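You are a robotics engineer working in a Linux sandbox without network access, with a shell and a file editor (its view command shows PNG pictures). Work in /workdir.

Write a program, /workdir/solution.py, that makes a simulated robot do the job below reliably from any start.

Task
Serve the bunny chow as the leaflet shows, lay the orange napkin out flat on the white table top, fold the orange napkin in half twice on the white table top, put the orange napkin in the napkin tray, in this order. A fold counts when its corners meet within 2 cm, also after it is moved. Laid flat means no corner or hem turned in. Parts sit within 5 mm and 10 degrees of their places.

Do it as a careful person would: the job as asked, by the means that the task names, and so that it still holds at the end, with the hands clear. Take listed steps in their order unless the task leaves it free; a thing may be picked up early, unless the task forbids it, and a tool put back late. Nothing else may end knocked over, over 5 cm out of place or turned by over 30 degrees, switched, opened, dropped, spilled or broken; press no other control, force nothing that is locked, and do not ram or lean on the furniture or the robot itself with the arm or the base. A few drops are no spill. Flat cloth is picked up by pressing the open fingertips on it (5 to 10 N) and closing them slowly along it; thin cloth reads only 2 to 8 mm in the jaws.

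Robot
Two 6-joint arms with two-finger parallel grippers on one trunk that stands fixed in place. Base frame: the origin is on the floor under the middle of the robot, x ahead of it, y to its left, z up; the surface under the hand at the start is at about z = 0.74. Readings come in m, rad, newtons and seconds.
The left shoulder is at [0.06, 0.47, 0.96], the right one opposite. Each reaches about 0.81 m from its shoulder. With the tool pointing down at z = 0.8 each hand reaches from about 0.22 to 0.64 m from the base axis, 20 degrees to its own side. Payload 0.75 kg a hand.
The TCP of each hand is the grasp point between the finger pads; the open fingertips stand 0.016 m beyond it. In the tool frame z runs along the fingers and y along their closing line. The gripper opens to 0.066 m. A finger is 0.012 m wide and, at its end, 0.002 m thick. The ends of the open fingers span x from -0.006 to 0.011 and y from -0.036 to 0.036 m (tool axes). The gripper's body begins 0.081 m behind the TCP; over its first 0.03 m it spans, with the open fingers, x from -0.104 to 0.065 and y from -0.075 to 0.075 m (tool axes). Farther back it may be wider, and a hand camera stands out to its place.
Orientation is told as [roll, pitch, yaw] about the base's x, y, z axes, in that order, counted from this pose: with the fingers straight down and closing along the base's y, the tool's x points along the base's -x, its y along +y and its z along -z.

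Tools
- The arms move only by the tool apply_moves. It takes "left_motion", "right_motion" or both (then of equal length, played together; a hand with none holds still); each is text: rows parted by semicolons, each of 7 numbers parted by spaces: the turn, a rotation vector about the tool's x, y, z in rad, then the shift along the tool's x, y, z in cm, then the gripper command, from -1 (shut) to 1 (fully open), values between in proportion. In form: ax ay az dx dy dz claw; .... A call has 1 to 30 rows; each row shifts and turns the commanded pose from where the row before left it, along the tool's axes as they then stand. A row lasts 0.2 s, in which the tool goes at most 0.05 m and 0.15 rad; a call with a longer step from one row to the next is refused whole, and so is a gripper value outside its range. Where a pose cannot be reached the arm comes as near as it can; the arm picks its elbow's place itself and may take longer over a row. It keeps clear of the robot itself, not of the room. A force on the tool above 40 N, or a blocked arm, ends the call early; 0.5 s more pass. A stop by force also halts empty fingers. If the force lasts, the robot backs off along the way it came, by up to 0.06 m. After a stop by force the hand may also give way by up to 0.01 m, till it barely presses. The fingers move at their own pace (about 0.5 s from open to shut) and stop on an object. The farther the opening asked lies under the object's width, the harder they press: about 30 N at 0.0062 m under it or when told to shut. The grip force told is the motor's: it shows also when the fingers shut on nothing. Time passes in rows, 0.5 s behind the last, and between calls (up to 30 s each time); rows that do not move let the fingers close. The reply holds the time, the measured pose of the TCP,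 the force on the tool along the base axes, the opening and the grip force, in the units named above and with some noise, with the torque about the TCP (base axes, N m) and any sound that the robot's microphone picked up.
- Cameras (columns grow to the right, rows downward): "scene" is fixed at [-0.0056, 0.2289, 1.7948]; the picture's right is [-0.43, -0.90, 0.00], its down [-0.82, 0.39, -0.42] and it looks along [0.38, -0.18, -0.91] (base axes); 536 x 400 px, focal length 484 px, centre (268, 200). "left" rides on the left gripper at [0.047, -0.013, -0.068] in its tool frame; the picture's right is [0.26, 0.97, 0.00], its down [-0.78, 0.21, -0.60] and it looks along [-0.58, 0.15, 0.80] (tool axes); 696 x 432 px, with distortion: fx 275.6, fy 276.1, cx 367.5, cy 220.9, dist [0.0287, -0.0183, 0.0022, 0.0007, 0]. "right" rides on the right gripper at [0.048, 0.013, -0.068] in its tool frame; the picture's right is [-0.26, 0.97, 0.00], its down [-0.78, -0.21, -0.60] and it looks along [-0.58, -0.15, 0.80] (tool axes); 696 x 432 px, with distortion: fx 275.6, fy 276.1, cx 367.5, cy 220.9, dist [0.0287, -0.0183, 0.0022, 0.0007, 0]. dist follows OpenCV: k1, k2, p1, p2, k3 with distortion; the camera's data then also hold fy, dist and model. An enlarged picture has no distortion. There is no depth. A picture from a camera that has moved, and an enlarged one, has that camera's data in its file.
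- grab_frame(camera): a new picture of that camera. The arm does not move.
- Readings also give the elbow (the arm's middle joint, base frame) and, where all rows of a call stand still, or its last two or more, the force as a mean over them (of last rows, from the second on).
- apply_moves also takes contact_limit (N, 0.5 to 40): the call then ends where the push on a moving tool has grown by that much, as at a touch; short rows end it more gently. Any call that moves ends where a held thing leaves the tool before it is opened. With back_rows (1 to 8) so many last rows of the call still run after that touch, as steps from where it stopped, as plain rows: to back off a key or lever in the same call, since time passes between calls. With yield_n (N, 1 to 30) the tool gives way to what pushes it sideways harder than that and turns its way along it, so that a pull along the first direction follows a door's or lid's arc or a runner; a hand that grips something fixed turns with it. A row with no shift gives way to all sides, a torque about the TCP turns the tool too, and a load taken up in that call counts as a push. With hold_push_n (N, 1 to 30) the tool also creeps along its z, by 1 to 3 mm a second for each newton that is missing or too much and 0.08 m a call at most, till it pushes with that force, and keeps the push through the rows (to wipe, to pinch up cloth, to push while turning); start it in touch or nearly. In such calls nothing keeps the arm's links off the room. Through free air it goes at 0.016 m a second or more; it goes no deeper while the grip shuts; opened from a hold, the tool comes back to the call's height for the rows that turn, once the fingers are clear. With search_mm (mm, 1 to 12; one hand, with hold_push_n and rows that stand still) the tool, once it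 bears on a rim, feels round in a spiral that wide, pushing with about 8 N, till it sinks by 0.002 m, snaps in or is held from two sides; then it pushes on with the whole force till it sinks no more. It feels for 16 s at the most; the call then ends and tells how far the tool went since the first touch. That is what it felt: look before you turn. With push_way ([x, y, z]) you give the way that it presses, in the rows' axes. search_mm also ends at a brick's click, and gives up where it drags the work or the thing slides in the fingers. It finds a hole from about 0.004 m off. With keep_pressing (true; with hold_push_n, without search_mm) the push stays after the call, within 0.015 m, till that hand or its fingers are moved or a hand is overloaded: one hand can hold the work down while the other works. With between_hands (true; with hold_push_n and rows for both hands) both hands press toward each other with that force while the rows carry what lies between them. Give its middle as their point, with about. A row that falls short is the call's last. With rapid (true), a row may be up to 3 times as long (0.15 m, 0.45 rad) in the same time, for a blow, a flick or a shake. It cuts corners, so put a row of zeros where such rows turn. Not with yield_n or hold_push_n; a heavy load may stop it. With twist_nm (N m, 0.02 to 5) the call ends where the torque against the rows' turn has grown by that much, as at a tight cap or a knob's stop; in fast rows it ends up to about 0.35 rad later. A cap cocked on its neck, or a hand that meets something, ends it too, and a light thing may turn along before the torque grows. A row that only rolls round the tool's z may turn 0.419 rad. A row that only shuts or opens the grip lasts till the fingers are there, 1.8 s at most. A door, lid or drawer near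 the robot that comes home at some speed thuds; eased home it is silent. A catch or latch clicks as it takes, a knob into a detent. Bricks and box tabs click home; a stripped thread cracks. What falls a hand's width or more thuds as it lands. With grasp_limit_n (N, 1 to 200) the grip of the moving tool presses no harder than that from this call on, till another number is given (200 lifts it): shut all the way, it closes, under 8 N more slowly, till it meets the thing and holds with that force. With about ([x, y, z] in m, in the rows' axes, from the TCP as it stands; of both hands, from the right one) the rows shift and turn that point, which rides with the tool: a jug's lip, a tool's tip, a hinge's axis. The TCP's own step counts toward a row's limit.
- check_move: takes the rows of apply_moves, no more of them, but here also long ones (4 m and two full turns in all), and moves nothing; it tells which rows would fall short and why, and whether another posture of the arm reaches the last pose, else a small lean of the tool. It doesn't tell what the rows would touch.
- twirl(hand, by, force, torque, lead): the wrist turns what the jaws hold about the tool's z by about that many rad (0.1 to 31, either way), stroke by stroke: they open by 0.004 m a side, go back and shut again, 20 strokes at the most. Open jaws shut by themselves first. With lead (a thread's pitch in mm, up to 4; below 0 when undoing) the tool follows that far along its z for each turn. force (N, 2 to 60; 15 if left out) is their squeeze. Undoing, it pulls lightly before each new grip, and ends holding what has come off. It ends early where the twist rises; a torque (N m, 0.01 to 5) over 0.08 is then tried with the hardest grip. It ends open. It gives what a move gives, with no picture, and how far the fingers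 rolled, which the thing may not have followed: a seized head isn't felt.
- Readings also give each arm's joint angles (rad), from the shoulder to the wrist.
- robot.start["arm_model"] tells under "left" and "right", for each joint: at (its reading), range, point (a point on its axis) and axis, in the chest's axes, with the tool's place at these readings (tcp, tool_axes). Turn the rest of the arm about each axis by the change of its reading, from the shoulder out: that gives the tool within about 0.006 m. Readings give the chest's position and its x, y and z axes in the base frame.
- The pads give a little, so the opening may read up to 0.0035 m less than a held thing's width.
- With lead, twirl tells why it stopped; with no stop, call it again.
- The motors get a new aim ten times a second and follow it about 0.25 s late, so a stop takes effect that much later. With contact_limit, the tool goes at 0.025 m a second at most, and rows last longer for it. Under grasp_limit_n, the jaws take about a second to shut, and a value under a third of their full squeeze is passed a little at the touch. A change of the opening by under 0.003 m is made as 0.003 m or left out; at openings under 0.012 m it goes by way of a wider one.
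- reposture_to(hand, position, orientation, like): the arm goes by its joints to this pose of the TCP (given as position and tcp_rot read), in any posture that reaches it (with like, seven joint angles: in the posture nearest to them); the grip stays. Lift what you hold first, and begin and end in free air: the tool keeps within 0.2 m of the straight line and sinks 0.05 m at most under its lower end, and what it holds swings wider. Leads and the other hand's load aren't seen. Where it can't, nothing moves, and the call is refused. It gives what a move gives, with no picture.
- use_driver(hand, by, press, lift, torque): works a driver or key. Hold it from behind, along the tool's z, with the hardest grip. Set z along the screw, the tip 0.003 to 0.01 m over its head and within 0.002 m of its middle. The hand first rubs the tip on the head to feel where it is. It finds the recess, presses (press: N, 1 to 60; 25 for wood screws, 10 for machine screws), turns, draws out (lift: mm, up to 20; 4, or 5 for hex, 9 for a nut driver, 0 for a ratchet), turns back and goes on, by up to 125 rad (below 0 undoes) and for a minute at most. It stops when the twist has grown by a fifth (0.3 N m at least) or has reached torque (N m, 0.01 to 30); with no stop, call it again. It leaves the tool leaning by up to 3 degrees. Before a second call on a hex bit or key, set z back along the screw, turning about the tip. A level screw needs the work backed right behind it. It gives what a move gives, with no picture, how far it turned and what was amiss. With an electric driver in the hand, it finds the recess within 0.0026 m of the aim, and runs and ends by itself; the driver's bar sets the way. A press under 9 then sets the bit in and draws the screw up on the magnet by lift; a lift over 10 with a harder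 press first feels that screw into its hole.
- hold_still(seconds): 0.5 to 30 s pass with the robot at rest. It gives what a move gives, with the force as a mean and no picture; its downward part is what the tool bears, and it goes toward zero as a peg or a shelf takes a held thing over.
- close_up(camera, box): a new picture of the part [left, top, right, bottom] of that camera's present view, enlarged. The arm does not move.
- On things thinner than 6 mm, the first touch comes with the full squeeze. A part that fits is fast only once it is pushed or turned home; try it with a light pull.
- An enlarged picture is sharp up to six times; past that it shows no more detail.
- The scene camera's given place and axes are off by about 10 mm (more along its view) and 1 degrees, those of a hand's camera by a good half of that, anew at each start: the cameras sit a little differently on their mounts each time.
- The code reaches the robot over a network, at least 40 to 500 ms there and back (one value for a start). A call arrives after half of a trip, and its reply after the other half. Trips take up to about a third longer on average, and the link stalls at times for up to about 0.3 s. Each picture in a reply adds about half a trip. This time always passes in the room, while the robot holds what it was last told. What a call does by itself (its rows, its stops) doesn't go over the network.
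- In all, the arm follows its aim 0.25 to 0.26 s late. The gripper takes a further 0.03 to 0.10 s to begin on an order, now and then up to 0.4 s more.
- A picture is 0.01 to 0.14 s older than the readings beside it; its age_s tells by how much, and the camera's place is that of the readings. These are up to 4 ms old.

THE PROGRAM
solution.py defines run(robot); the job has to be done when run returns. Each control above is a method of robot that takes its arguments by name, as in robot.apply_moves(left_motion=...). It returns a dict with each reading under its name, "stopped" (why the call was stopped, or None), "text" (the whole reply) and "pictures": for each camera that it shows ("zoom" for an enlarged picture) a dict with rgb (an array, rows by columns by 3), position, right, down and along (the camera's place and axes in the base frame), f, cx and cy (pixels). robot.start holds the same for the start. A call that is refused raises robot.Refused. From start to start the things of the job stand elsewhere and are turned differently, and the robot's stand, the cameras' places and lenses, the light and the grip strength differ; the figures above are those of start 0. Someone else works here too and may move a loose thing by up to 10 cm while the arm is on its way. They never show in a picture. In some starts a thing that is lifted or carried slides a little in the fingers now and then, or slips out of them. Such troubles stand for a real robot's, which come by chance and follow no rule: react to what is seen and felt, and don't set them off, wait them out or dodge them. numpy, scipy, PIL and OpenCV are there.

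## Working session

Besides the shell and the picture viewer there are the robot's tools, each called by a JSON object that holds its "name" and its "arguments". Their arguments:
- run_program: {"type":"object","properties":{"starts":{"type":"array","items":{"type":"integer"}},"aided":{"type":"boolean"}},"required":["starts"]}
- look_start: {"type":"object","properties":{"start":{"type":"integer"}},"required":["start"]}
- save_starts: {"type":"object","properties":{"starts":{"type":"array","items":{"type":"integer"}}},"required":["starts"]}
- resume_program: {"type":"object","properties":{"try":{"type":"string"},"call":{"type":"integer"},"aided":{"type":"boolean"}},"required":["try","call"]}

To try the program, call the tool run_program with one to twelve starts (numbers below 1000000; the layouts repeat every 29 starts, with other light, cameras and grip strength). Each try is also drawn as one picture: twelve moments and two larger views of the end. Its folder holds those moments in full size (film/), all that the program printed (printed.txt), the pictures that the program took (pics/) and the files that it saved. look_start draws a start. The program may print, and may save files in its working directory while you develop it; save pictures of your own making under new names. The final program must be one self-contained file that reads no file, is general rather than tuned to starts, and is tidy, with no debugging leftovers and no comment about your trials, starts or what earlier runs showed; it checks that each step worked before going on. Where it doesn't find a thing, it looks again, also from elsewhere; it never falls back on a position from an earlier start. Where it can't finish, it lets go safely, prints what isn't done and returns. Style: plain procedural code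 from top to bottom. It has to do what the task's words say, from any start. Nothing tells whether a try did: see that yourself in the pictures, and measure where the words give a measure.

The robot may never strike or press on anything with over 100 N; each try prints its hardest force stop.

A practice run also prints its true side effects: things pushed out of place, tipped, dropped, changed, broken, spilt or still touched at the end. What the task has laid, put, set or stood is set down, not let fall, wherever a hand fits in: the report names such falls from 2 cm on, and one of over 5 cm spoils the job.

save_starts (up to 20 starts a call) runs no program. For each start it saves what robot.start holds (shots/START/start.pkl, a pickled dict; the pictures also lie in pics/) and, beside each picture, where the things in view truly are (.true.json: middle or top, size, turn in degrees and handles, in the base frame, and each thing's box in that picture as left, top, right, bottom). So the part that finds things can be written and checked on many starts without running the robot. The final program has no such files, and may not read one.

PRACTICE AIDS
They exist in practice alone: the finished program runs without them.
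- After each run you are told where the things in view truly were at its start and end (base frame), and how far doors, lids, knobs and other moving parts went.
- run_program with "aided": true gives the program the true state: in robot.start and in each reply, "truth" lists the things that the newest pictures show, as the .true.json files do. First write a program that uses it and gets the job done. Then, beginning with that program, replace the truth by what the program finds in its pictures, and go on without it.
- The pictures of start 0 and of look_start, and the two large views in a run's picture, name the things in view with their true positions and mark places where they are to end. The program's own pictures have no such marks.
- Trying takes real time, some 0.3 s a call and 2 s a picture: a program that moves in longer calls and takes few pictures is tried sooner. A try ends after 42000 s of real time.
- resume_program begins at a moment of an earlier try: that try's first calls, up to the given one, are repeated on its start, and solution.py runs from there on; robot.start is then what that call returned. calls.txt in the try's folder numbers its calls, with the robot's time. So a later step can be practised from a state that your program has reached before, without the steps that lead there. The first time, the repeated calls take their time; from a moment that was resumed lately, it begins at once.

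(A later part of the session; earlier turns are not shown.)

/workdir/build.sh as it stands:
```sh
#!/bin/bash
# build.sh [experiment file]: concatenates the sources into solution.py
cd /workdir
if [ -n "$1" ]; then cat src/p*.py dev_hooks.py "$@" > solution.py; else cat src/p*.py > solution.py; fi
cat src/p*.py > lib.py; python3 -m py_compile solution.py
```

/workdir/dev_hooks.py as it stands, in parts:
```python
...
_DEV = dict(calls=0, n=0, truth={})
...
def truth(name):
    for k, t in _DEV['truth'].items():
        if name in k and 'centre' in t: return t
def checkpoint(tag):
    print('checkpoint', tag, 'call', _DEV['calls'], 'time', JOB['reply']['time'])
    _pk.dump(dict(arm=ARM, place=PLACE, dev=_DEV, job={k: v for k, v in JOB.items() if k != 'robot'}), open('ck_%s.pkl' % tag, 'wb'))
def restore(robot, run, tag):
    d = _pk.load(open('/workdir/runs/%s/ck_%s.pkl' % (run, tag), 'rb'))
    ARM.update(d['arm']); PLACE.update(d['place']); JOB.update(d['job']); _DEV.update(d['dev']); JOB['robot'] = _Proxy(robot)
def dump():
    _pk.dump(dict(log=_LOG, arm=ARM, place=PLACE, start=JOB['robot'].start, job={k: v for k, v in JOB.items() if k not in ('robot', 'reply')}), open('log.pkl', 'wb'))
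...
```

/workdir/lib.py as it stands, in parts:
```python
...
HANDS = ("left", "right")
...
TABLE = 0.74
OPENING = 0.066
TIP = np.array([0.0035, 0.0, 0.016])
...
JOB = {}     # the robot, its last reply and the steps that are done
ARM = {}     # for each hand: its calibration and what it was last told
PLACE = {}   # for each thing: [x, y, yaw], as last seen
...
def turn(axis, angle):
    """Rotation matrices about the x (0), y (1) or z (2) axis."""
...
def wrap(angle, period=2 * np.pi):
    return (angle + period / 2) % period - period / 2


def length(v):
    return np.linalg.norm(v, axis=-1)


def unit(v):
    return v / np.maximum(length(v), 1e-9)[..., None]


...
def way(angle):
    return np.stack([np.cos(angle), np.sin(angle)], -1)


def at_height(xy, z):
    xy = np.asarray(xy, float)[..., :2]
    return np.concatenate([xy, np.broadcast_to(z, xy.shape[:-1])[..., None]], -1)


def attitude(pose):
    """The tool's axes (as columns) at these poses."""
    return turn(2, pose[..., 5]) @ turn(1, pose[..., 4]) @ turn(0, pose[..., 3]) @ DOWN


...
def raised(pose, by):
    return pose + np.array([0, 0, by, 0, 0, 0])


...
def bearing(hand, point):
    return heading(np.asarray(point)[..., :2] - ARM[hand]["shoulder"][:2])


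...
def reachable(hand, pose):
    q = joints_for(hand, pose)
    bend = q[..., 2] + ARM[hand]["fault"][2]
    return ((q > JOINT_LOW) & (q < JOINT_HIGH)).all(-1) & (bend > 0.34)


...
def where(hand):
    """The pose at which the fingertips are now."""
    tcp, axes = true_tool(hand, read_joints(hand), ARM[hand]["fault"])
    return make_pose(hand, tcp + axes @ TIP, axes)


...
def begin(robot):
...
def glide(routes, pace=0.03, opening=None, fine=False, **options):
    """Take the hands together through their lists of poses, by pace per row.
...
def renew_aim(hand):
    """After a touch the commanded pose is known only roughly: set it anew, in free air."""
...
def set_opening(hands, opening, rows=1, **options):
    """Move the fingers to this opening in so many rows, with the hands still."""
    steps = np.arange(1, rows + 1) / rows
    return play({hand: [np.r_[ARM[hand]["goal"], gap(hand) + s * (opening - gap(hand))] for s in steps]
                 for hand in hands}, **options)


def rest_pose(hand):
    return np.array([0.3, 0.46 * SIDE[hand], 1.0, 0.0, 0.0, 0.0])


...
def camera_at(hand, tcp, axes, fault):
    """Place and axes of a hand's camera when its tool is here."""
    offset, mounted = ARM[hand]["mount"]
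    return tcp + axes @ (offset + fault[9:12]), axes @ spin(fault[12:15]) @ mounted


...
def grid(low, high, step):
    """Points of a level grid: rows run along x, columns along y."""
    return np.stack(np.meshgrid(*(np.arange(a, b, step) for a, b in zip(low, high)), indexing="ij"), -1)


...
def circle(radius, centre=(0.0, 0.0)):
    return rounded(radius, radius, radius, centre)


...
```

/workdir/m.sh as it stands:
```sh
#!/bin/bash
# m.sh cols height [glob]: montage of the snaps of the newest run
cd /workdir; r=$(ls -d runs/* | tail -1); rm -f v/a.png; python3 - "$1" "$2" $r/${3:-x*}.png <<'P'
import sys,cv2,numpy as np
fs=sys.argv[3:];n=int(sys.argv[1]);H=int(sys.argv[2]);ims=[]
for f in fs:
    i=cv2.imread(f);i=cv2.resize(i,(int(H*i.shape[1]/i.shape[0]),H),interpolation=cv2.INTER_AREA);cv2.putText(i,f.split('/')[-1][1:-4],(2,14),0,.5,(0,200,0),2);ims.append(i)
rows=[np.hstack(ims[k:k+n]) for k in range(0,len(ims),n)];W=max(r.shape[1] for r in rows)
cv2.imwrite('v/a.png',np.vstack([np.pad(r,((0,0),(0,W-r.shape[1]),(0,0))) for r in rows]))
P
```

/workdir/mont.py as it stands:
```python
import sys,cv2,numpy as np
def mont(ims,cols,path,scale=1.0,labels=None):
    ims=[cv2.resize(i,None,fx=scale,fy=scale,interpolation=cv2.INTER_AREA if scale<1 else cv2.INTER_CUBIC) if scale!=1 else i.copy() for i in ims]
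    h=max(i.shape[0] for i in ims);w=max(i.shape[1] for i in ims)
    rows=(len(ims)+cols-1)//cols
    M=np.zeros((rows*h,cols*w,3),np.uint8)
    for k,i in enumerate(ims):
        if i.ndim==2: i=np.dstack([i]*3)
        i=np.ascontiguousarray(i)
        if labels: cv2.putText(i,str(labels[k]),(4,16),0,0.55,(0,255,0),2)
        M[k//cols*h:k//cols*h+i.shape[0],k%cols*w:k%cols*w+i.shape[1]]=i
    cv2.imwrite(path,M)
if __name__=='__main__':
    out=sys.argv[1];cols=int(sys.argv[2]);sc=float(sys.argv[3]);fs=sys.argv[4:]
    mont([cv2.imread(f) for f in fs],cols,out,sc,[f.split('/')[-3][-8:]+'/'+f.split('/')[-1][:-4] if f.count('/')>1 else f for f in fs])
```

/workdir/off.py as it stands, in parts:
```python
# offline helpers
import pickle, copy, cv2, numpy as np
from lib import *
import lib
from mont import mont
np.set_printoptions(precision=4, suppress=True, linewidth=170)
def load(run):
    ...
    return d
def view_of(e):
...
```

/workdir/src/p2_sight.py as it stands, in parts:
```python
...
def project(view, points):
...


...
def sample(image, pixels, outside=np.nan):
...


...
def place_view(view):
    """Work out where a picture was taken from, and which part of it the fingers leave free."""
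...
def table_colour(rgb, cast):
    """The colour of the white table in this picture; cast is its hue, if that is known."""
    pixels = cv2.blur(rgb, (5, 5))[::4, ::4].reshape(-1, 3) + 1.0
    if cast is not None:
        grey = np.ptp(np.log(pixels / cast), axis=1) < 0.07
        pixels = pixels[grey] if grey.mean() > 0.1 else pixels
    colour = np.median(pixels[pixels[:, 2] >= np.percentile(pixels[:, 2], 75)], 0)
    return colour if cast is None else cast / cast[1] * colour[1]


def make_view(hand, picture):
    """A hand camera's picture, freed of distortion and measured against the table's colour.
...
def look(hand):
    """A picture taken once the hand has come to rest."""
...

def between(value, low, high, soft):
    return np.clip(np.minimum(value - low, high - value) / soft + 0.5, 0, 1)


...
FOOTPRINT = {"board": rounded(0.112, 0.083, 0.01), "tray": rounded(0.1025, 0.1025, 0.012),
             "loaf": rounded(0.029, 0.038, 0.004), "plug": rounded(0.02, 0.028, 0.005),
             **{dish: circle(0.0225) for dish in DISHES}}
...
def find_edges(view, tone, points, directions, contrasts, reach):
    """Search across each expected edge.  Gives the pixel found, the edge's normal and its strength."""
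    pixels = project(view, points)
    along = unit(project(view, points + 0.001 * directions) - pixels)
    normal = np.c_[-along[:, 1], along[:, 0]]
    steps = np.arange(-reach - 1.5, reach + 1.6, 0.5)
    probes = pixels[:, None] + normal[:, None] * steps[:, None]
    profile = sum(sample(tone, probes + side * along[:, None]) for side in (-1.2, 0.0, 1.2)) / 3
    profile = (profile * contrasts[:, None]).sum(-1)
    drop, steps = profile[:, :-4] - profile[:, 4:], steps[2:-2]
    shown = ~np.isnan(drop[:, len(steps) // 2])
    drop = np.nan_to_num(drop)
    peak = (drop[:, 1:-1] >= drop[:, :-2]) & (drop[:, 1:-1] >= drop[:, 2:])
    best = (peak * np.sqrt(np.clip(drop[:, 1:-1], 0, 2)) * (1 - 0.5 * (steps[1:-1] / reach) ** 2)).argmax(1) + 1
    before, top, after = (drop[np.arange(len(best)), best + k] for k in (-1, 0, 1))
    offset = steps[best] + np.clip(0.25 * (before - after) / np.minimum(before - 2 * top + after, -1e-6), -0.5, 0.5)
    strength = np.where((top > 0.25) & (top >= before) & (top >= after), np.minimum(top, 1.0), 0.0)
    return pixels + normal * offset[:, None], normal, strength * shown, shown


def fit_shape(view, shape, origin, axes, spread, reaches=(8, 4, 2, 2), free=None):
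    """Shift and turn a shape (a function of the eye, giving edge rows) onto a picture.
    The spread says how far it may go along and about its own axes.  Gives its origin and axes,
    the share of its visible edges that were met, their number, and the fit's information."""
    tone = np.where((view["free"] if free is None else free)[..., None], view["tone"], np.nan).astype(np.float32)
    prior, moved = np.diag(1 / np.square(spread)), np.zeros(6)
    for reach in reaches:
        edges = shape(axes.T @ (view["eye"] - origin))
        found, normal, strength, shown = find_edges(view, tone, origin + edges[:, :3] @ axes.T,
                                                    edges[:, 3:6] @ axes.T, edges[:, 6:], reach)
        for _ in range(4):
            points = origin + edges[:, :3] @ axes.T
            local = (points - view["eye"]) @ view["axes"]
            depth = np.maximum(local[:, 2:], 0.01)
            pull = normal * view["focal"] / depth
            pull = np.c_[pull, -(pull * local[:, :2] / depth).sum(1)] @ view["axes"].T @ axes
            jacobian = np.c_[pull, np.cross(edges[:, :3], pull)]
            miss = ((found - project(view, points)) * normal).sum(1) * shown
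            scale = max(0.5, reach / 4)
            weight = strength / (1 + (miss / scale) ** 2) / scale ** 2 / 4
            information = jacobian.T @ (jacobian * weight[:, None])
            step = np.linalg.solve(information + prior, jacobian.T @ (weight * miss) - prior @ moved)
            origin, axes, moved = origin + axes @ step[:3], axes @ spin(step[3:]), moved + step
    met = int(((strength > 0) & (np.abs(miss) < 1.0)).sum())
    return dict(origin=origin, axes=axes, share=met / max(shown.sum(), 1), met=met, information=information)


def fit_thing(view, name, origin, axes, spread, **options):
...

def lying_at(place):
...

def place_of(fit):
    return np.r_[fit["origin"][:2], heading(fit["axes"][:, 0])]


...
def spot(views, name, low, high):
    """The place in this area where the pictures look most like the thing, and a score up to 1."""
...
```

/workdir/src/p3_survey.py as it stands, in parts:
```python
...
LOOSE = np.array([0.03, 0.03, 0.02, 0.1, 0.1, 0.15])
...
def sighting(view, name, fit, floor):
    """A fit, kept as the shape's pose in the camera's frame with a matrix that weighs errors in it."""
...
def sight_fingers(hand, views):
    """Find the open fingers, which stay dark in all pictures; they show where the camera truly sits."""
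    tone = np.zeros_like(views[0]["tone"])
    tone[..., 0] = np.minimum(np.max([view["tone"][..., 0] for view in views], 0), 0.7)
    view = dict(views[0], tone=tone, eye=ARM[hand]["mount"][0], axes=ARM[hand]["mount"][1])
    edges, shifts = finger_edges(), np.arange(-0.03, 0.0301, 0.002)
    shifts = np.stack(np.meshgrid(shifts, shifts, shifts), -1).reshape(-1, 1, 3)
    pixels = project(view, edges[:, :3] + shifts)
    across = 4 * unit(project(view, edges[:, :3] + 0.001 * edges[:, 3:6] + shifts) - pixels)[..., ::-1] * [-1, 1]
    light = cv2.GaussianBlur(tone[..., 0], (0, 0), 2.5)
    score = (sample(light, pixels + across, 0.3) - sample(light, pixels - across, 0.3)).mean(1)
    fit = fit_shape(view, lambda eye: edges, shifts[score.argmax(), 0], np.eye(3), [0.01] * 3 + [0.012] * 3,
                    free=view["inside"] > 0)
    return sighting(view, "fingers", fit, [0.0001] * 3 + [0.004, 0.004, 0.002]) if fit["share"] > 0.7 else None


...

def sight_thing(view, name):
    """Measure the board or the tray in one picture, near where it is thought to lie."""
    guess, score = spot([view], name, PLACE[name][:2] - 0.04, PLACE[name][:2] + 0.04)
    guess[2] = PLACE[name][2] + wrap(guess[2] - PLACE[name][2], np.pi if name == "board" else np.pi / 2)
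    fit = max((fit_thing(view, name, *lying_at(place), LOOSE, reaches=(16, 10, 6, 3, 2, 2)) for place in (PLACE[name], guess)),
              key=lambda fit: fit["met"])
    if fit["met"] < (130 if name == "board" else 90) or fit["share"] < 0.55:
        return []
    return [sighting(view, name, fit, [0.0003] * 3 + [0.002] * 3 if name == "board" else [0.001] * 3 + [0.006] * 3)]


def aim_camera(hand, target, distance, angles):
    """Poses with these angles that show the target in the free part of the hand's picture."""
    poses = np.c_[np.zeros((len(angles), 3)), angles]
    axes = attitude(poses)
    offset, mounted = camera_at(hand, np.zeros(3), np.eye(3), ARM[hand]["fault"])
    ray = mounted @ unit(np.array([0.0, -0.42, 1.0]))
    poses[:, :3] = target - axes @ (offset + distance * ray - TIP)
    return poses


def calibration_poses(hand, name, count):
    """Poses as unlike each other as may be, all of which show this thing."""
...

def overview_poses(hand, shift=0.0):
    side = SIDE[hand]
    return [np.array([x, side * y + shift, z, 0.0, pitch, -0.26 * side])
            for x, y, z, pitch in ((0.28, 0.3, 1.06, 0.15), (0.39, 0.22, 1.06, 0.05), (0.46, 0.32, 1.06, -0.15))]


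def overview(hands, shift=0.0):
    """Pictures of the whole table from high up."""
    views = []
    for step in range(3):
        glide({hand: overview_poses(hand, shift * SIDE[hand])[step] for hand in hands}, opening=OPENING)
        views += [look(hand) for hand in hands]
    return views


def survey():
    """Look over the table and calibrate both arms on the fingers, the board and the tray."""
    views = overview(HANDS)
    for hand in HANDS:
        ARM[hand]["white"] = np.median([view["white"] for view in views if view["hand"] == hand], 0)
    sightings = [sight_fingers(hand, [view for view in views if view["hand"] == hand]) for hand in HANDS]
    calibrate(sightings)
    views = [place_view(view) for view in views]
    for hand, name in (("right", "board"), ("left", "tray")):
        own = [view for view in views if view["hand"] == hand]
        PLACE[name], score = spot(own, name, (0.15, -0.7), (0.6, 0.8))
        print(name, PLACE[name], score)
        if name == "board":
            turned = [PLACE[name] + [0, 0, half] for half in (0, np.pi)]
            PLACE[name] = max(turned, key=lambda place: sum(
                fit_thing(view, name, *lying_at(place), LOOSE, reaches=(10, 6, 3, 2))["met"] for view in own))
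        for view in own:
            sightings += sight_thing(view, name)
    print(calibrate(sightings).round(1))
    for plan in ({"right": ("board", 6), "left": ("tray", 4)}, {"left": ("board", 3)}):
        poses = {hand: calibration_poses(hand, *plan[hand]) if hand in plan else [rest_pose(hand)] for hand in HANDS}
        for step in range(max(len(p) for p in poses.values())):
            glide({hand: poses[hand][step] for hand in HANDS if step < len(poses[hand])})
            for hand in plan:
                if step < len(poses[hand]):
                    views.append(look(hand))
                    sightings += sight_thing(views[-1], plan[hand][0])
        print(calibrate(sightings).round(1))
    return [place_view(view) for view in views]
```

```bash
cd /workdir; python3 - <<'E'
import cv2,numpy as np
ims=[cv2.imread('runs/007_start8/x%02d_right.png'%k) for k in range(8,17)]
cv2.imwrite('v/a.png',np.vstack([np.hstack([cv2.resize(i[:300,130:600],None,fx=1,fy=1) for i in ims[k:k+3]]) for k in (0,3,6)]))
E
```

```text
(no output)
```

View /workdir/v/a.png

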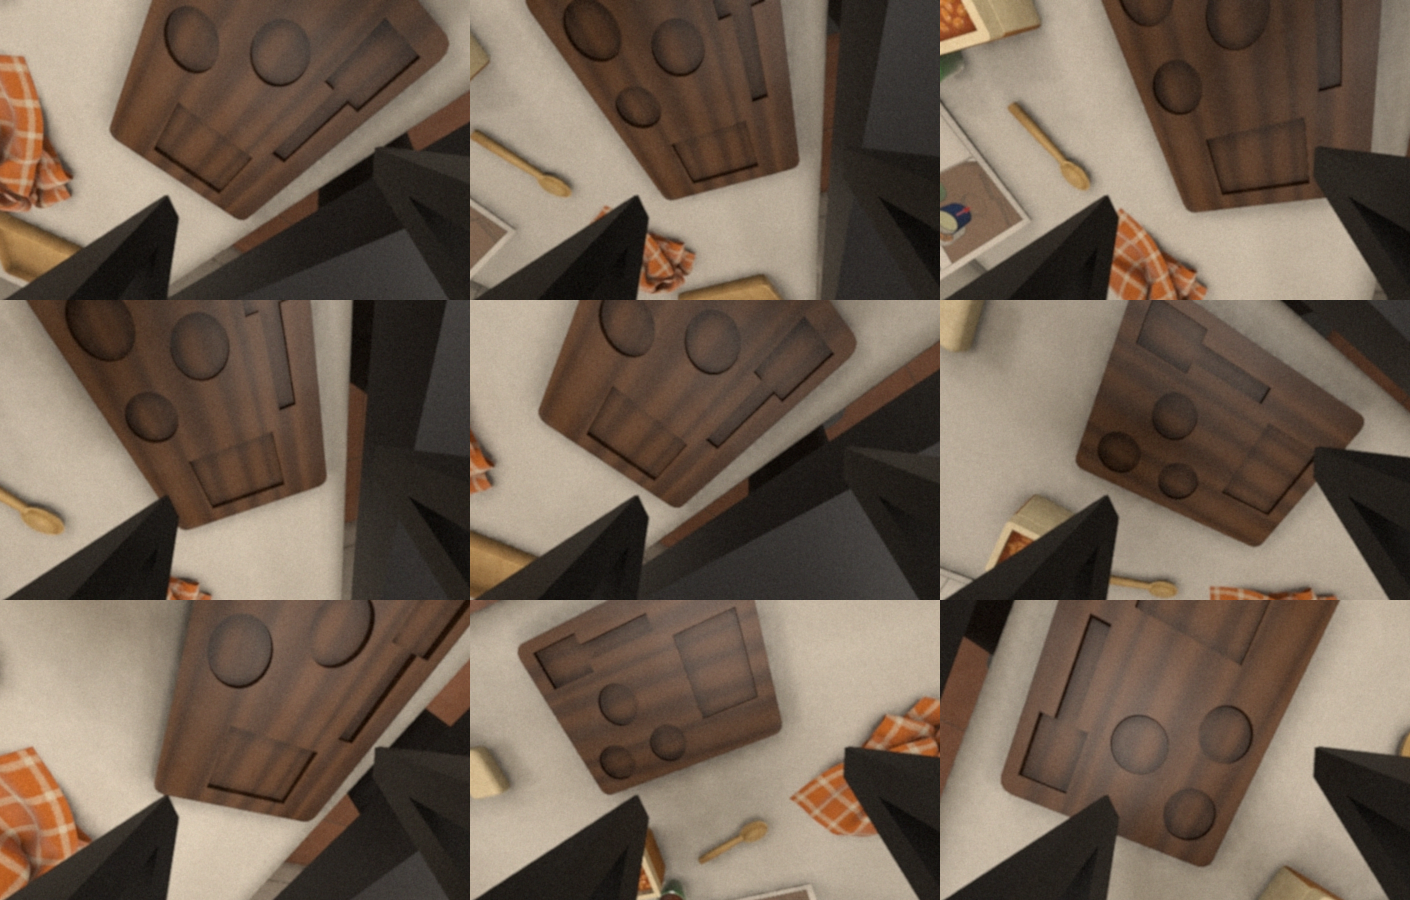

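```bash
cd /workdir; python3 - <<'E'
import re
s=open('src/p3_survey.py').read()
a=s.index('def sight_thing');b=s.index('def aim_camera')
s=s[:a]+'''def sight_things(view):
    """Measure the board and the tray in one picture, near where they are thought to lie."""
    found = []
    for name, period, floor in (("board", np.pi, [0.0003] * 3 + [0.002] * 3), ("tray", np.pi / 2, [0.001] * 3 + [0.006] * 3)):
        if shown(view, outline(name)) > 0.45 and length(view["eye"][:2] - PLACE[name][:2]) < 0.33:
            guess, _ = spot([view], name, PLACE[name][:2] - 0.04, PLACE[name][:2] + 0.04)
            guess[2] = PLACE[name][2] + wrap(guess[2] - PLACE[name][2], period)
            fits = [fit_thing(view, name, *lying_at(place), LOOSE, reaches=(16, 10, 6, 3, 2, 2)) for place in (PLACE[name], guess)]
            fit = max(fits, key=lambda fit: fit["met"])
            if fit["met"] > (110 if name == "board" else 80) and fit["share"] > 0.55:
                found.append(sighting(view, name, fit, floor))
    return found


'''+s[b:]
a=s.index('def survey')
s=s[:a]+'''def find_board_and_tray(views):
    """Find both roughly, and which way round the board lies."""
    for name in ("board", "tray"):
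        PLACE[name], score = spot(views, name, (0.15, -0.7), (0.65, 0.8))
        if score < 0.25:
            return False
    PLACE["board"] = max((PLACE["board"] + [0, 0, half] for half in (0, np.pi)), key=lambda place: sum(
        fit_thing(view, "board", *lying_at(place), LOOSE, reaches=(10, 6, 3, 2))["met"] for view in views))
    return True


def survey(shift):
    """Look over the table and calibrate both arms on the fingers, the board and the tray.
    Gives the pictures taken, or none if they do not agree."""
    views = overview(HANDS, shift)
    for hand in HANDS:
        ARM[hand]["white"] = np.median([view["white"] for view in views if view["hand"] == hand], 0)
    sightings = [s for hand in HANDS for s in sight_fingers(hand, [view for view in views if view["hand"] == hand])]
    if sightings:
        calibrate(sightings)
    if not find_board_and_tray([place_view(view) for view in views]):
        return []
    sightings += [s for view in views for s in sight_things(view)]
    for plan in ({"right": ("board", 6), "left": ("tray", 4)}, {"left": ("board", 4)}):
        if sightings:
            calibrate(sightings)
        poses = {hand: calibration_poses(hand, *plan[hand]) if hand in plan else [rest_pose(hand)] for hand in HANDS}
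        for step in range(max(len(p) for p in poses.values())):
            glide({hand: poses[hand][step] for hand in HANDS if step < len(poses[hand])})
            for hand in plan:
                if step < len(poses[hand]):
                    views.append(look(hand))
                    sightings += sight_things(views[-1])
    sound = [s for s, error in zip(sightings, calibrate(sightings)) if error < 9] if sightings else []
    if len(sound) < 0.7 * len(sightings) or any(sum(s["hand"] == hand for s in sound) < 5 for hand in HANDS):
        return []
    calibrate(sound)
    return [place_view(view) for view in views]
'''
s=s.replace('''    return sighting(view, "fingers", fit, [0.0001] * 3 + [0.004, 0.004, 0.002]) if fit["share"] > 0.7 else None''','''    return [sighting(view, "fingers", fit, [0.0001] * 3 + [0.004, 0.004, 0.002])] if fit["share"] > 0.7 else []''')
s=s.replace('def overview_poses(hand, shift=0.0):','def overview_poses(hand, shift):').replace('def overview(hands, shift=0.0):','def overview(hands, shift):')
open('src/p3_survey.py','w').write(s)
s=open('src/p2_sight.py').read()
s=s.replace('''        pixels = pixels[grey] if grey.mean() > 0.1 else pixels
''','''        grey &= pixels[:, 1] > 0.5 * cast[1]
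        if grey.mean() < 0.1:
            return cast
        pixels = pixels[grey]
''')
s=s.replace('''def between(value''','''def look_closer(view, points):
    """An enlarged picture of the part of a view that shows these points."""
    pixels, size = project(view, points), np.array(view["rgb"].shape[1::-1])
    half = np.clip(np.max((np.ptp(pixels, axis=0) + 30) / size), 0.25, 1.0) * size / 2
    middle = np.clip((pixels.min(0) + pixels.max(0)) / 2, half, size - half)
    box = np.r_[middle - half, middle + half].round().astype(int).tolist()
    return make_view(view["hand"], JOB["robot"].close_up(camera=view["hand"], box=box)["pictures"]["zoom"])


def shown(view, points):
    """The share of these points that lie in the free part of the picture."""
    return float(sample(view["free"].astype(np.float32), project(view, points)[None], 0.0).mean())


def between(value''')
s=s.replace('''def place_of(fit):''','''def laid(loop, place):
    """A loop, given in a thing's frame, on the table's plan."""
    return place[:2] + np.asarray(loop) @ turn(2, place[2])[:2, :2].T


def outline(name):
    return at_height(laid(FOOTPRINT[name], PLACE[name]), TABLE)


def place_of(fit):''')
s=s.replace("shown = ~np.isnan(drop[:, len(steps) // 2])","visible = ~np.isnan(drop[:, len(steps) // 2])").replace("strength * shown, shown","strength * visible, visible").replace("found, normal, strength, shown =","found, normal, strength, visible =").replace(".sum(1) * shown",".sum(1) * visible").replace("max(shown.sum(), 1)","max(visible.sum(), 1)")
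open('src/p2_sight.py','w').write(s)
E
cat > e5.py <<'E'
_cal=calibrate
def calibrate(s):
    e=_cal(s);print(' '.join('%s%s%.0f'%(x['hand'][0],x['name'][0],v) for x,v in zip(s,e)));return e
def run(robot):
    begin(robot)
    try:
        for h in HANDS: ARM[h]['drifted']=True;renew_aim(h)
        JOB['tag']='survey';v=survey(0.0);print(len(v),PLACE,[ARM[h]['fault'].round(3) for h in HANDS]);checkpoint('survey')
        glide({'left':rest_pose('left')})
        for n in ('curry','plug','chutney','carrot','raita','spoon'):
            JOB['tag']=n;t=truth(n)
            if t is None: print('no',n);continue
            c=np.array(t['centre']);h='right';b=bearing(h,c)
            for pitch in np.arange(.3,-1,-.1):
                p=aim_camera(h,c,.19,np.array([[0,pitch,b*.5]]))[0]
                if reachable(h,p) and p[2]>.85: break
            glide({h:p},opening=OPENING);w=look(h);look_closer(w,c+np.array([[.045,.045,0],[-.045,-.045,0],[.045,-.045,0],[-.045,.045,0]]))
    finally: dump()
E
./build.sh e5.py
```

```text
(no output)
```

{"name": "run_program", "arguments": {"starts": [1,6,16,27], "aided": true}}

```text
start 1: the program ran to its end; ended at 111 s after 72 calls; force stops 0; side effects: none; picture: runs/041_start1/film.png
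truly, at the start (base frame, m): serving board middle [0.341, -0.168, 0.748], turned -96.0 degrees; curry-filled loaf middle [0.492, -0.443, 0.77], turned 79.0 degrees; bread plug middle [0.586, 0.037, 0.752], turned -86.0 degrees; sambal spoon middle [0.469, -0.121, 0.746], turned 88.0 degrees; carrot sambal dish middle [0.535, -0.325, 0.756], turned -18.0 degrees; chutney dish middle [0.553, -0.059, 0.756], turned -13.0 degrees; raita dish middle [0.334, -0.352, 0.756], turned 115.0 degrees; orange napkin middle [0.475, 0.188, 0.755], its own corners [[0.447, 0.202, 0.74], [0.418, 0.111, 0.76], [0.496, 0.051, 0.741], [0.566, 0.292, 0.741]], 38% lying open; white table top top [0.556, 0.04, 0.74], turned -90.0 degrees; tray top [0.38, 0.401, 0.745], turned -88.0 degrees; leaflet middle [0.769, -0.151, 0.873], turned -91.0 degrees; napkin tray middle [0.38, 0.401, 0.754], turned -88.0 degrees
truly, at the end (base frame, m): serving board middle [0.341, -0.168, 0.748], turned -96.0 degrees; curry-filled loaf middle [0.492, -0.443, 0.77], turned 79.0 degrees; bread plug middle [0.586, 0.037, 0.752], turned -86.0 degrees; sambal spoon middle [0.469, -0.121, 0.746], turned 88.0 degrees; carrot sambal dish middle [0.535, -0.325, 0.756], turned -18.0 degrees; chutney dish middle [0.553, -0.059, 0.756], turned -13.0 degrees; raita dish middle [0.334, -0.352, 0.756], turned 115.0 degrees; orange napkin middle [0.475, 0.188, 0.755], its own corners [[0.447, 0.202, 0.74], [0.418, 0.111, 0.76], [0.496, 0.051, 0.741], [0.566, 0.292, 0.741]], 38% lying open; white table top top [0.556, 0.04, 0.74], turned -90.0 degrees; tray top [0.38, 0.401, 0.745], turned -88.0 degrees; napkin tray middle [0.38, 0.401, 0.754], turned -88.0 degrees; leaflet middle [0.769, -0.151, 0.873], turned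 -91.0 degrees
lf0 rf0
lf0 rf0 lt1 rb1 lt0 rb1
lf1 rf2 lt1 rb3 lt1 rb3 rb5 lt1 rb2 lt1 rb3 lt1 rb6 lt1 rb4 rb6
lf1 rf2 lt2 rb3 lt1 rb3 rb5 lt0 rb2 lt1 rb3 lt1 rb6 lt2 rb4 rb6 lb1 lb1 lb1 lb1
lf1 rf2 lt2 rb3 lt1 rb3 rb5 lt0 rb2 lt1 rb3 lt1 rb6 lt2 rb4 rb6 lb1 lb1 lb1 lb1
20 {'board': array([ 0.3388, -0.1663,  4.6031]), 'tray': array([0.3744, 0.4037, 0.0346])} [array([-0.   , -0.003,  0.004,  0.011,  0.023,  0.003, -0.002,  0.002,  0.001, -0.002, -0.   ,  0.002, -0.002,  0.001,  0.003]), array([-0.009, -0.005, -0.008,  0.047,  0.034,  0.007,  0.002, -0.002, -0.002, -0.006, -0.004, -0.001, -0.   , -0.001,  0.   ])]
checkpoint survey call 50 time 76.5

start 6: the program ran to its end; ended at 75 s after 73 calls; force stops 0; side effects: none; picture: runs/041_start6/film.png
truly, at the start (base frame, m): serving board middle [0.414, -0.07, 0.748], turned 92.0 degrees; curry-filled loaf middle [0.53, -0.282, 0.77], turned -60.0 degrees; bread plug middle [0.368, -0.308, 0.752], turned -123.0 degrees; sambal spoon middle [0.584, 0.023, 0.746], turned -19.0 degrees; carrot sambal dish middle [0.627, -0.193, 0.756], turned 151.0 degrees; chutney dish middle [0.568, -0.091, 0.756], turned -96.0 degrees; raita dish middle [0.609, -0.384, 0.756], turned -33.0 degrees; orange napkin middle [0.559, 0.23, 0.759], its own corners [[0.536, 0.255, 0.74], [0.564, 0.155, 0.746], [0.599, 0.095, 0.741], [0.62, 0.304, 0.741]], 29% lying open; white table top top [0.606, 0.09, 0.74], turned -90.0 degrees; tray top [0.493, 0.513, 0.745], turned -94.0 degrees
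truly, at the end (base frame, m): serving board middle [0.414, -0.07, 0.748], turned 92.0 degrees; curry-filled loaf middle [0.533, -0.315, 0.77], turned -76.0 degrees; bread plug middle [0.368, -0.308, 0.752], turned -123.0 degrees; sambal spoon middle [0.584, 0.023, 0.746], turned -19.0 degrees; carrot sambal dish middle [0.627, -0.193, 0.756], turned 151.0 degrees; chutney dish middle [0.568, -0.091, 0.756], turned -96.0 degrees; raita dish middle [0.609, -0.384, 0.756], turned -33.0 degrees; orange napkin middle [0.559, 0.23, 0.759], its own corners [[0.536, 0.255, 0.74], [0.564, 0.155, 0.746], [0.599, 0.095, 0.741], [0.62, 0.304, 0.741]], 29% lying open; white table top top [0.606, 0.09, 0.74], turned -90.0 degrees; tray top [0.493, 0.513, 0.745], turned -94.0 degrees; leaflet middle [0.814, -0.127, 0.873], turned -88.0 degrees; napkin tray middle [0.493, 0.513, 0.754], turned -94.0 degrees
lf0 rf1
lf1 rf1 lb0 rb1 lt0 rb2
lf1 rf1 lb0 rb2 lt0 rb2 rb4 lt1 rb2 lt1 rb3 lt1 rb2 lt1 rb1 rb2
lf2 rf1 lb2 rb2 lt1 rb2 rb4 lt2 rb2 lt1 rb3 lt1 rb2 lt1 rb1 rb2 lb2 lb2 lb3 lb3
lf2 rf1 lb2 rb2 lt1 rb2 rb4 lt2 rb2 lt1 rb3 lt1 rb2 lt1 rb1 rb2 lb2 lb2 lb3 lb3
20 {'board': array([ 0.4161, -0.0722,  1.6025]), 'tray': array([0.4958, 0.5107, 1.492 ])} [array([-0.002,  0.005, -0.003,  0.003, -0.003,  0.013,  0.001, -0.   ,  0.001,  0.003, -0.002,  0.003, -0.   , -0.   ,  0.002]), array([ 0.009,  0.001,  0.   , -0.042, -0.014,  0.05 , -0.001,  0.   ,  0.   , -0.001,  0.005, -0.005, -0.004,  0.007,  0.009])]
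checkpoint survey call 49 time 49.5

start 16: the program ran to its end; ended at 92 s after 72 calls; force stops 0; side effects: none; picture: runs/041_start16/film.png
truly, at the start (base frame, m): serving board middle [0.306, -0.004, 0.748], turned -95.0 degrees; curry-filled loaf middle [0.479, -0.139, 0.77], turned -100.0 degrees; bread plug middle [0.512, -0.319, 0.752], turned 85.0 degrees; sambal spoon middle [0.482, 0.078, 0.746], turned -4.0 degrees; carrot sambal dish middle [0.502, -0.044, 0.756], turned -60.0 degrees; chutney dish middle [0.465, -0.226, 0.756], turned -73.0 degrees; raita dish middle [0.368, -0.362, 0.756], turned -10.0 degrees; orange napkin middle [0.424, 0.262, 0.755], its own corners [[0.404, 0.289, 0.741], [0.349, 0.258, 0.758], [0.358, 0.135, 0.741], [0.538, 0.26, 0.741]], 38% lying open; white table top top [0.506, 0.14, 0.74], turned -90.0 degrees; tray top [0.321, 0.474, 0.745], turned -82.0 degrees; napkin tray middle [0.321, 0.474, 0.754], turned -82.0 degrees; leaflet middle [0.691, -0.014, 0.873], turned -81.0 degrees
truly, at the end (base frame, m): serving board middle [0.306, -0.004, 0.748], turned -95.0 degrees; curry-filled loaf middle [0.479, -0.139, 0.77], turned -100.0 degrees; bread plug middle [0.512, -0.319, 0.752], turned 85.0 degrees; sambal spoon middle [0.482, 0.078, 0.746], turned -4.0 degrees; carrot sambal dish middle [0.502, -0.044, 0.756], turned -60.0 degrees; chutney dish middle [0.465, -0.226, 0.756], turned -73.0 degrees; raita dish middle [0.368, -0.362, 0.756], turned -10.0 degrees; orange napkin middle [0.424, 0.262, 0.755], its own corners [[0.404, 0.289, 0.741], [0.349, 0.258, 0.758], [0.358, 0.135, 0.741], [0.538, 0.26, 0.741]], 38% lying open; white table top top [0.506, 0.14, 0.74],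 turned -90.0 degrees; tray top [0.321, 0.474, 0.745], turned -82.0 degrees; napkin tray middle [0.321, 0.474, 0.754], turned -82.0 degrees; leaflet middle [0.691, -0.014, 0.873], turned -81.0 degrees
lf0 rf0
lf0 rf1 lb0 lt1 lb0 rb0
lf1 rf1 lb2 lt1 lb1 rb2 rb4 lt1 rb2 lt2 rb2 lt1 rb3 lt2 rb2 rb1
lf1 rf1 lb2 lt2 lb2 rb2 rb4 lt2 rb2 lt3 rb2 lt1 rb3 lt2 rb2 rb1 lb3 lb2 lb4 lb4
lf1 rf1 lb2 lt2 lb2 rb2 rb4 lt2 rb2 lt3 rb2 lt1 rb3 lt2 rb2 rb1 lb3 lb2 lb4 lb4
20 {'board': array([ 0.3108, -0.0042,  4.6295]), 'tray': array([0.3265, 0.4733, 0.1458])} [array([-0.02 , -0.007, -0.002,  0.054, -0.022,  0.016, -0.002, -0.002, -0.002,  0.003, -0.003, -0.006, -0.002, -0.008,  0.002]), array([ 0.009,  0.007, -0.008, -0.039, -0.004,  0.065,  0.002,  0.002, -0.001, -0.001, -0.003,  0.004, -0.   ,  0.001, -0.011])]
checkpoint survey call 52 time 67.0

start 27: the program ran to its end; ended at 87 s after 71 calls; force stops 0; side effects: none; picture: runs/041_start27/film.png
truly, at the start (base frame, m): serving board middle [0.277, -0.242, 0.748], turned -4.0 degrees; curry-filled loaf middle [0.487, -0.217, 0.77], turned 123.0 degrees; bread plug middle [0.509, -0.446, 0.752], turned -103.0 degrees; sambal spoon middle [0.379, -0.064, 0.746], turned -22.0 degrees; carrot sambal dish middle [0.319, -0.546, 0.756], turned 45.0 degrees; chutney dish middle [0.412, -0.399, 0.756], turned 138.0 degrees; raita dish middle [0.326, -0.409, 0.756], turned 163.0 degrees; orange napkin middle [0.408, 0.132, 0.759], its own corners [[0.385, 0.148, 0.74], [0.348, 0.087, 0.767], [0.454, 0.004, 0.741], [0.475, 0.211, 0.741]], 30% lying open; white table top top [0.456, -0.01, 0.74], turned -90.0 degrees; tray top [0.362, 0.382, 0.745], turned -80.0 degrees; leaflet middle [0.662, -0.172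, 0.873], turned -92.0 degrees; napkin tray middle [0.362, 0.382, 0.754], turned -80.0 degrees
truly, at the end (base frame, m): serving board middle [0.277, -0.242, 0.748], turned -4.0 degrees; curry-filled loaf middle [0.487, -0.217, 0.77], turned 123.0 degrees; bread plug middle [0.509, -0.446, 0.752], turned -103.0 degrees; sambal spoon middle [0.379, -0.064, 0.746], turned -22.0 degrees; carrot sambal dish middle [0.319, -0.546, 0.756], turned 45.0 degrees; chutney dish middle [0.412, -0.399, 0.756], turned 138.0 degrees; raita dish middle [0.326, -0.409, 0.756], turned 163.0 degrees; orange napkin middle [0.408, 0.132, 0.759], its own corners [[0.385, 0.148, 0.74], [0.348, 0.087, 0.767], [0.454, 0.004, 0.741], [0.475, 0.211, 0.741]], 30% lying open; white table top top [0.456, -0.01, 0.74], turned -90.0 degrees; tray top [0.362, 0.382, 0.745], turned -80.0 degrees; napkin tray middle [0.362, 0.382, 0.754], turned -80.0 degrees; leaflet middle [0.662, -0.173, 0.873], turned -91.0 degrees
lf0 rf0
lf0 rf0 lt0 lt0 rb1
lf1 rf2 lt1 lt1 rb1 rb2 lt1 rb4 lt0 rb3 lt1 rb2 lt1 rb2 rb1
lf1 rf2 lt1 lt1 rb1 rb3 lt1 rb4 lt1 rb3 lt1 rb2 lt1 rb2 rb1 lb1 lb1 lb1 lb1
lf1 rf2 lt1 lt1 rb1 rb3 lt1 rb4 lt1 rb3 lt1 rb2 lt1 rb2 rb1 lb1 lb1 lb1 lb1
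20 {'board': array([ 0.2775, -0.2432,  6.2142]), 'tray': array([0.3629, 0.3811, 0.1757])} [array([-0.012,  0.   ,  0.003,  0.035,  0.006, -0.01 ,  0.003, -0.002,  0.001,  0.001, -0.007,  0.005, -0.003, -0.005, -0.001]), array([ 0.028, -0.001, -0.003, -0.083, -0.016, -0.044, -0.003,  0.002, -0.002,  0.006,  0.003,  0.002, -0.   , -0.006,  0.   ])]
checkpoint survey call 51 time 62.2
```

```bash
cd /workdir; cat > t12.py <<'E'
from off import *
rows=[]
for run in ('041_start1','041_start16','041_start27'):
    d=load(run);row=[]
    for e in d['log']:
        if e['tag']!='survey' and 'dist' not in e['picture']:
            i=e['picture']['rgb'][...,::-1];h,w=i.shape[:2];row.append(cv2.resize(i[:,w//2-h//2:w//2+h//2],(250,250),interpolation=cv2.INTER_AREA));print(i.shape,round(e['picture']['f']),end=' ')
    rows.append(np.hstack(row))
cv2.imwrite('v/a.png',np.vstack(rows))
E
python3 t12.py
```

```text
(434, 696, 3) 544 (434, 696, 3) 963 (434, 696, 3) 648 (434, 696, 3) 584 (434, 696, 3) 604 (434, 696, 3) 940 (434, 696, 3) 598 (434, 696, 3) 596 (434, 696, 3) 597 (434, 696, 3) 608 (434, 696, 3) 594 (434, 696, 3) 935 (434, 696, 3) 629 (434, 696, 3) 532 (434, 696, 3) 562 (434, 696, 3) 506 (434, 696, 3) 589 (434, 696, 3) 934 
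```

View /workdir/v/a.png

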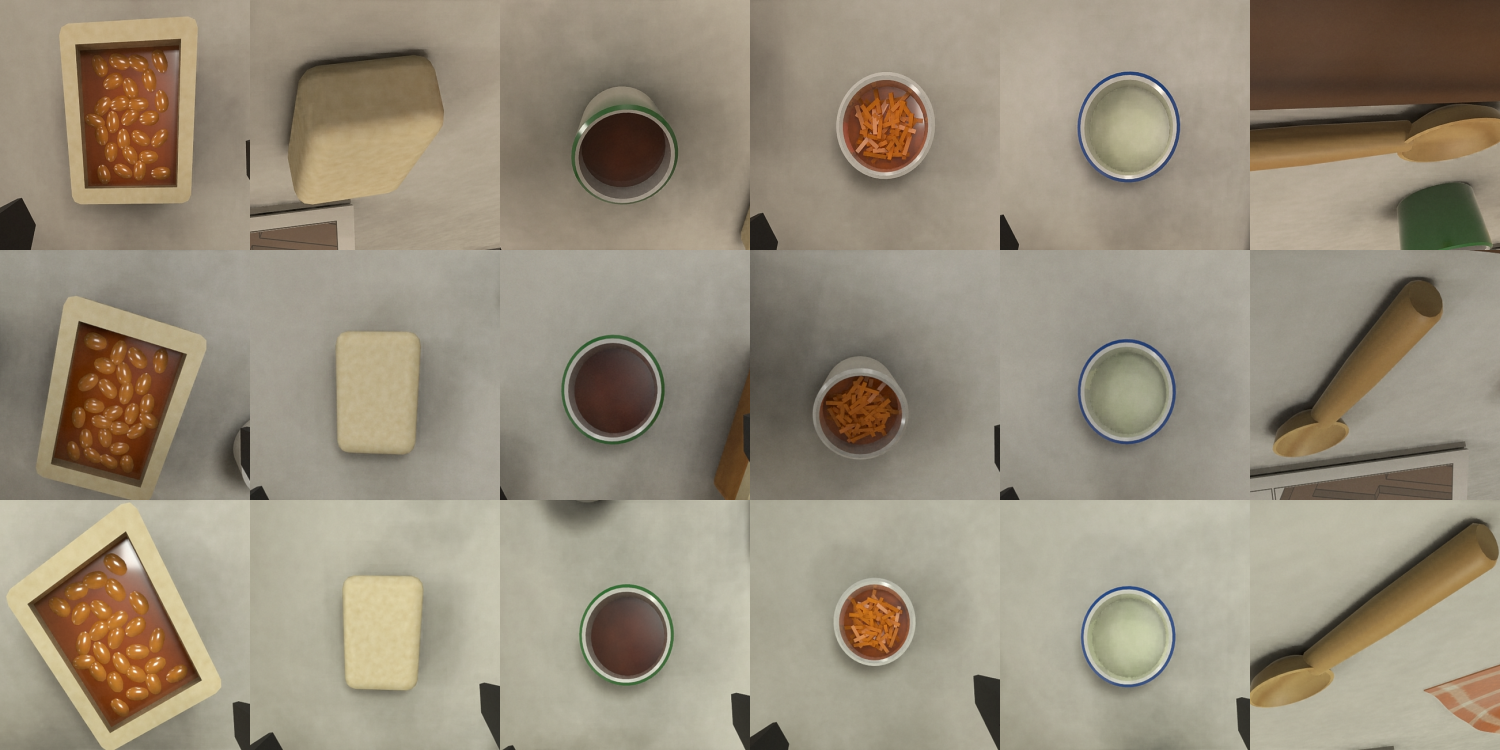

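```bash
cd /workdir; cat > t12.py <<'E'
from off import *
def rect(v,c,z,yaw,R=.05,step=.0003):
    g=grid((-R,-R),(R,R),step);pts=at_height(c[:2]+g@turn(2,yaw)[:2,:2].T,TABLE+z)
    im=np.nan_to_num(sample(v['rgb'].astype(np.float32),project(v,pts)))[...,::-1].astype(np.uint8).copy()
    for k in np.arange(-R,R,.01):
        i=int(round((k+R)/step));im[i,::4]=(255,0,0);im[::4,i]=(255,0,0)
    return im
T=lambda e,n:[t for k,t in e['truth'].items() if n in k and 'centre' in t][0]
ims=[]
d=load('041_start27')
for e in d['log']:
    if e['tag'] in('curry','plug','raita','carrot') and 'dist' not in e['picture']:
        t=T(e,e['tag']);ims.append(rect(view_of(e),np.array(t['centre'])+[.0005,-.001,0],t['size'][2],np.radians(t['yaw'])))
row=[]
for run in ('041_start27','041_start16','041_start1','041_start6'):
    d=load(run);best=[]
    for e in d['log']:
        if 'truth' in e and any('spoon' in k for k in e['truth']):
            t=T(e,'spoon');v=view_of(e);c=np.array(t['centre']);p=c+np.outer(np.linspace(-.05,.05,9),np.r_[way(np.radians(t['yaw'])),0])
            if shown(v,p)>.95: best.append((unit(v['eye']-c)[2]**2*v['focal'][0]/length(v['eye']-c),v,t))
    _,v,t=max(best,key=lambda b:b[0]);print(unit(v['eye']-t['centre']),v['focal']);row.append(rect(v,np.array(t['centre']),.007,np.radians(t['yaw']),.07,.00042)[:334,:334])
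cv2.imwrite('v/a.png',np.vstack([np.hstack(ims),np.hstack(row)]))
E
python3 t12.py
```

```text
[-0.8446 -0.3664  0.3903] [934.3 934.3]
[-0.8493 -0.3678  0.3787] [935.3 935.3]
[-0.8728 -0.2752  0.4031] [939.9 939.9]
[-0.8726 -0.2936  0.3904] [958.5 958.5]
```

View /workdir/v/a.png

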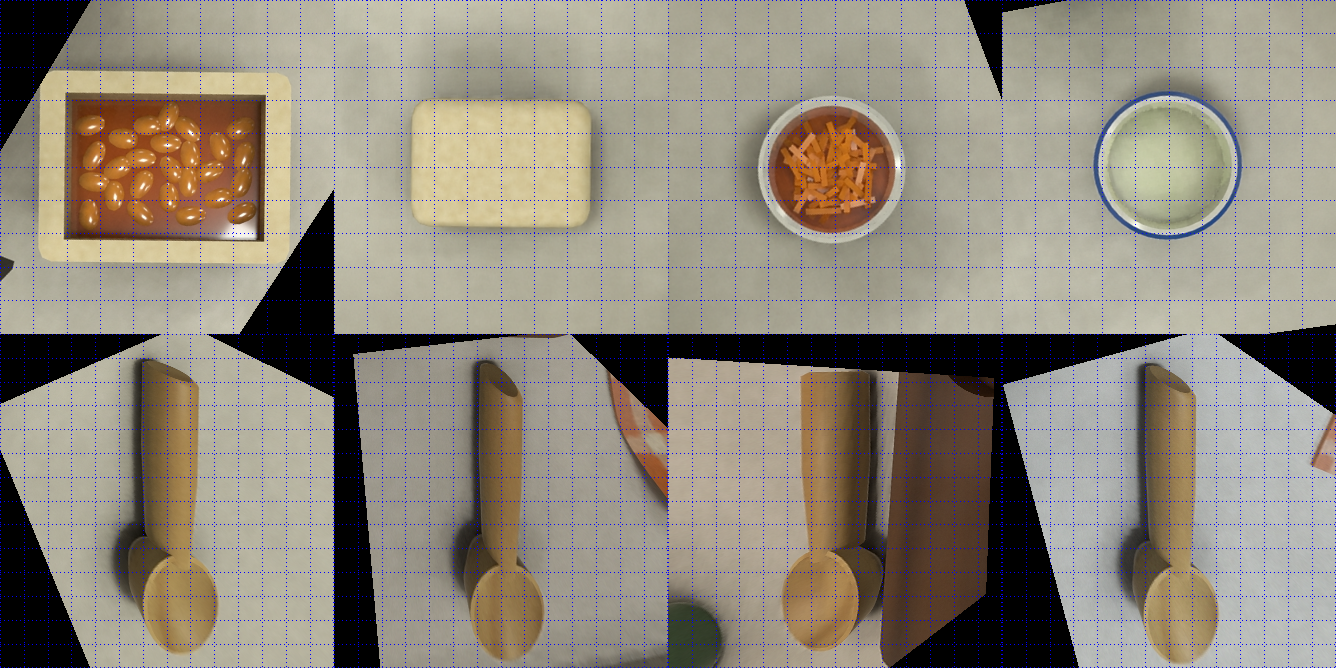

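```bash
cd /workdir; cat > e6.py <<'E'
def run(robot):
    restore(robot,'041_start1','survey')
    try:
        glide({'right':rest_pose('right')})
        P=np.array([.36,.16,.86,0,0,0.]);glide({'left':[raised(P,.12),P]},opening=.05)
        c=P[:3]+[0,0,.09];best=None
        A=np.stack(np.meshgrid([0],np.arange(-1.5,-.5,.05),np.arange(.8,2.,.1)),-1).reshape(-1,3);A[:,2]-=np.pi*0
        for A in (A,A*[1,-1,1]):
          for p in aim_camera('right',c,.42,A):
            if reachable('right',p) and p[2]>.86:
                e,ax=camera_at('right',p[:3]-attitude(p)@TIP,attitude(p),ARM['right']['fault']);s=abs(e[2]-c[2]+.02)+abs(e[0]-c[0])
                if best is None or s<best[0]: best=(s,p,e)
        print(best);glide({'right':best[1]})
        for yaw,o in((0,.05),(-np.pi/2,.05),(-np.pi/2,.0)):
            P[5]=yaw;glide({'left':P},opening=o);set_opening(['left'],o,2)
            v=look('right');w=where('left');A=attitude(w);g=grid((-.21,-.13),(.02,.13),.0005)
            pts=w[:3]+g[...,:1]*A[:,2]+g[...,1:]*A[:,0 if yaw==0 else 1]
            v=look_closer(v,pts.reshape(-1,3)[::97])
            im=np.nan_to_num(sample(v['rgb'].astype(np.float32),project(v,pts)))[...,::-1];im=(255*(im/255)**.6).astype(np.uint8).copy()
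            for k in range(0,520,40): im[::3,(k+20)%520]=(255,0,0)
            for k in range(20,460,40): im[k,::3]=(255,0,0)
            cv2.circle(im,(260,420),3,(0,0,255),-1);print(A.T@(v['eye']-w[:3]))
            _DEV['n']+=1;cv2.imwrite('x%02d_g.png'%_DEV['n'],im)
    finally: dump()
E
./build.sh e6.py
```

```text
(no output)
```

{"name": "resume_program", "arguments": {"try": "041_start1", "call": 50, "aided": true}}

```text
start 1: the program ran to its end; ended at 105 s after 18 calls; force stops 0; side effects: none; picture: runs/042_start1/film.png
truly, at the start (base frame, m): serving board middle [0.341, -0.168, 0.748], turned -96.0 degrees; curry-filled loaf middle [0.492, -0.443, 0.77], turned 79.0 degrees; bread plug middle [0.586, 0.037, 0.752], turned -86.0 degrees; sambal spoon middle [0.469, -0.121, 0.746], turned 88.0 degrees; carrot sambal dish middle [0.535, -0.325, 0.756], turned -18.0 degrees; chutney dish middle [0.553, -0.059, 0.756], turned -13.0 degrees; raita dish middle [0.334, -0.352, 0.756], turned 115.0 degrees; orange napkin middle [0.475, 0.188, 0.755], its own corners [[0.447, 0.202, 0.74], [0.418, 0.111, 0.76], [0.496, 0.051, 0.741], [0.566, 0.292, 0.741]], 38% lying open; white table top top [0.556, 0.04, 0.74], turned -90.0 degrees; tray top [0.38, 0.401, 0.745], turned -88.0 degrees; leaflet middle [0.769, -0.151, 0.873], turned -91.0 degrees; napkin tray middle [0.38, 0.401, 0.754], turned -88.0 degrees
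truly, at the end (base frame, m): serving board middle [0.341, -0.168, 0.748], turned -96.0 degrees; curry-filled loaf middle [0.492, -0.443, 0.77], turned 79.0 degrees; bread plug middle [0.586, 0.037, 0.752], turned -86.0 degrees; sambal spoon middle [0.469, -0.121, 0.746], turned 88.0 degrees; carrot sambal dish middle [0.535, -0.325, 0.756], turned -18.0 degrees; chutney dish middle [0.553, -0.059, 0.756], turned -13.0 degrees; raita dish middle [0.334, -0.352, 0.756], turned 115.0 degrees; orange napkin middle [0.475, 0.188, 0.755], its own corners [[0.447, 0.202, 0.74], [0.418, 0.111, 0.76], [0.496, 0.051, 0.741], [0.566, 0.292, 0.741]], 38% lying open; white table top top [0.556, 0.04, 0.74], turned -90.0 degrees; tray top [0.38, 0.401, 0.745], turned -88.0 degrees; napkin tray middle [0.38, 0.401, 0.754], turned -88.0 degrees; leaflet middle [0.769, -0.151, 0.873], turned -91.0 degrees
(np.float64(0.019843096134634437), array([ 0.3535, -0.1683,  0.9471,  0.    , -1.4   ,  1.6   ]), array([ 0.3473, -0.2589,  0.9228]))
[ 0.015  -0.4216 -0.0648]
[-0.4217 -0.0193 -0.0705]
[-0.4213 -0.0159 -0.0708]
```

```bash
cd /workdir; ./m.sh 3 460
```

```text
(no output)
```

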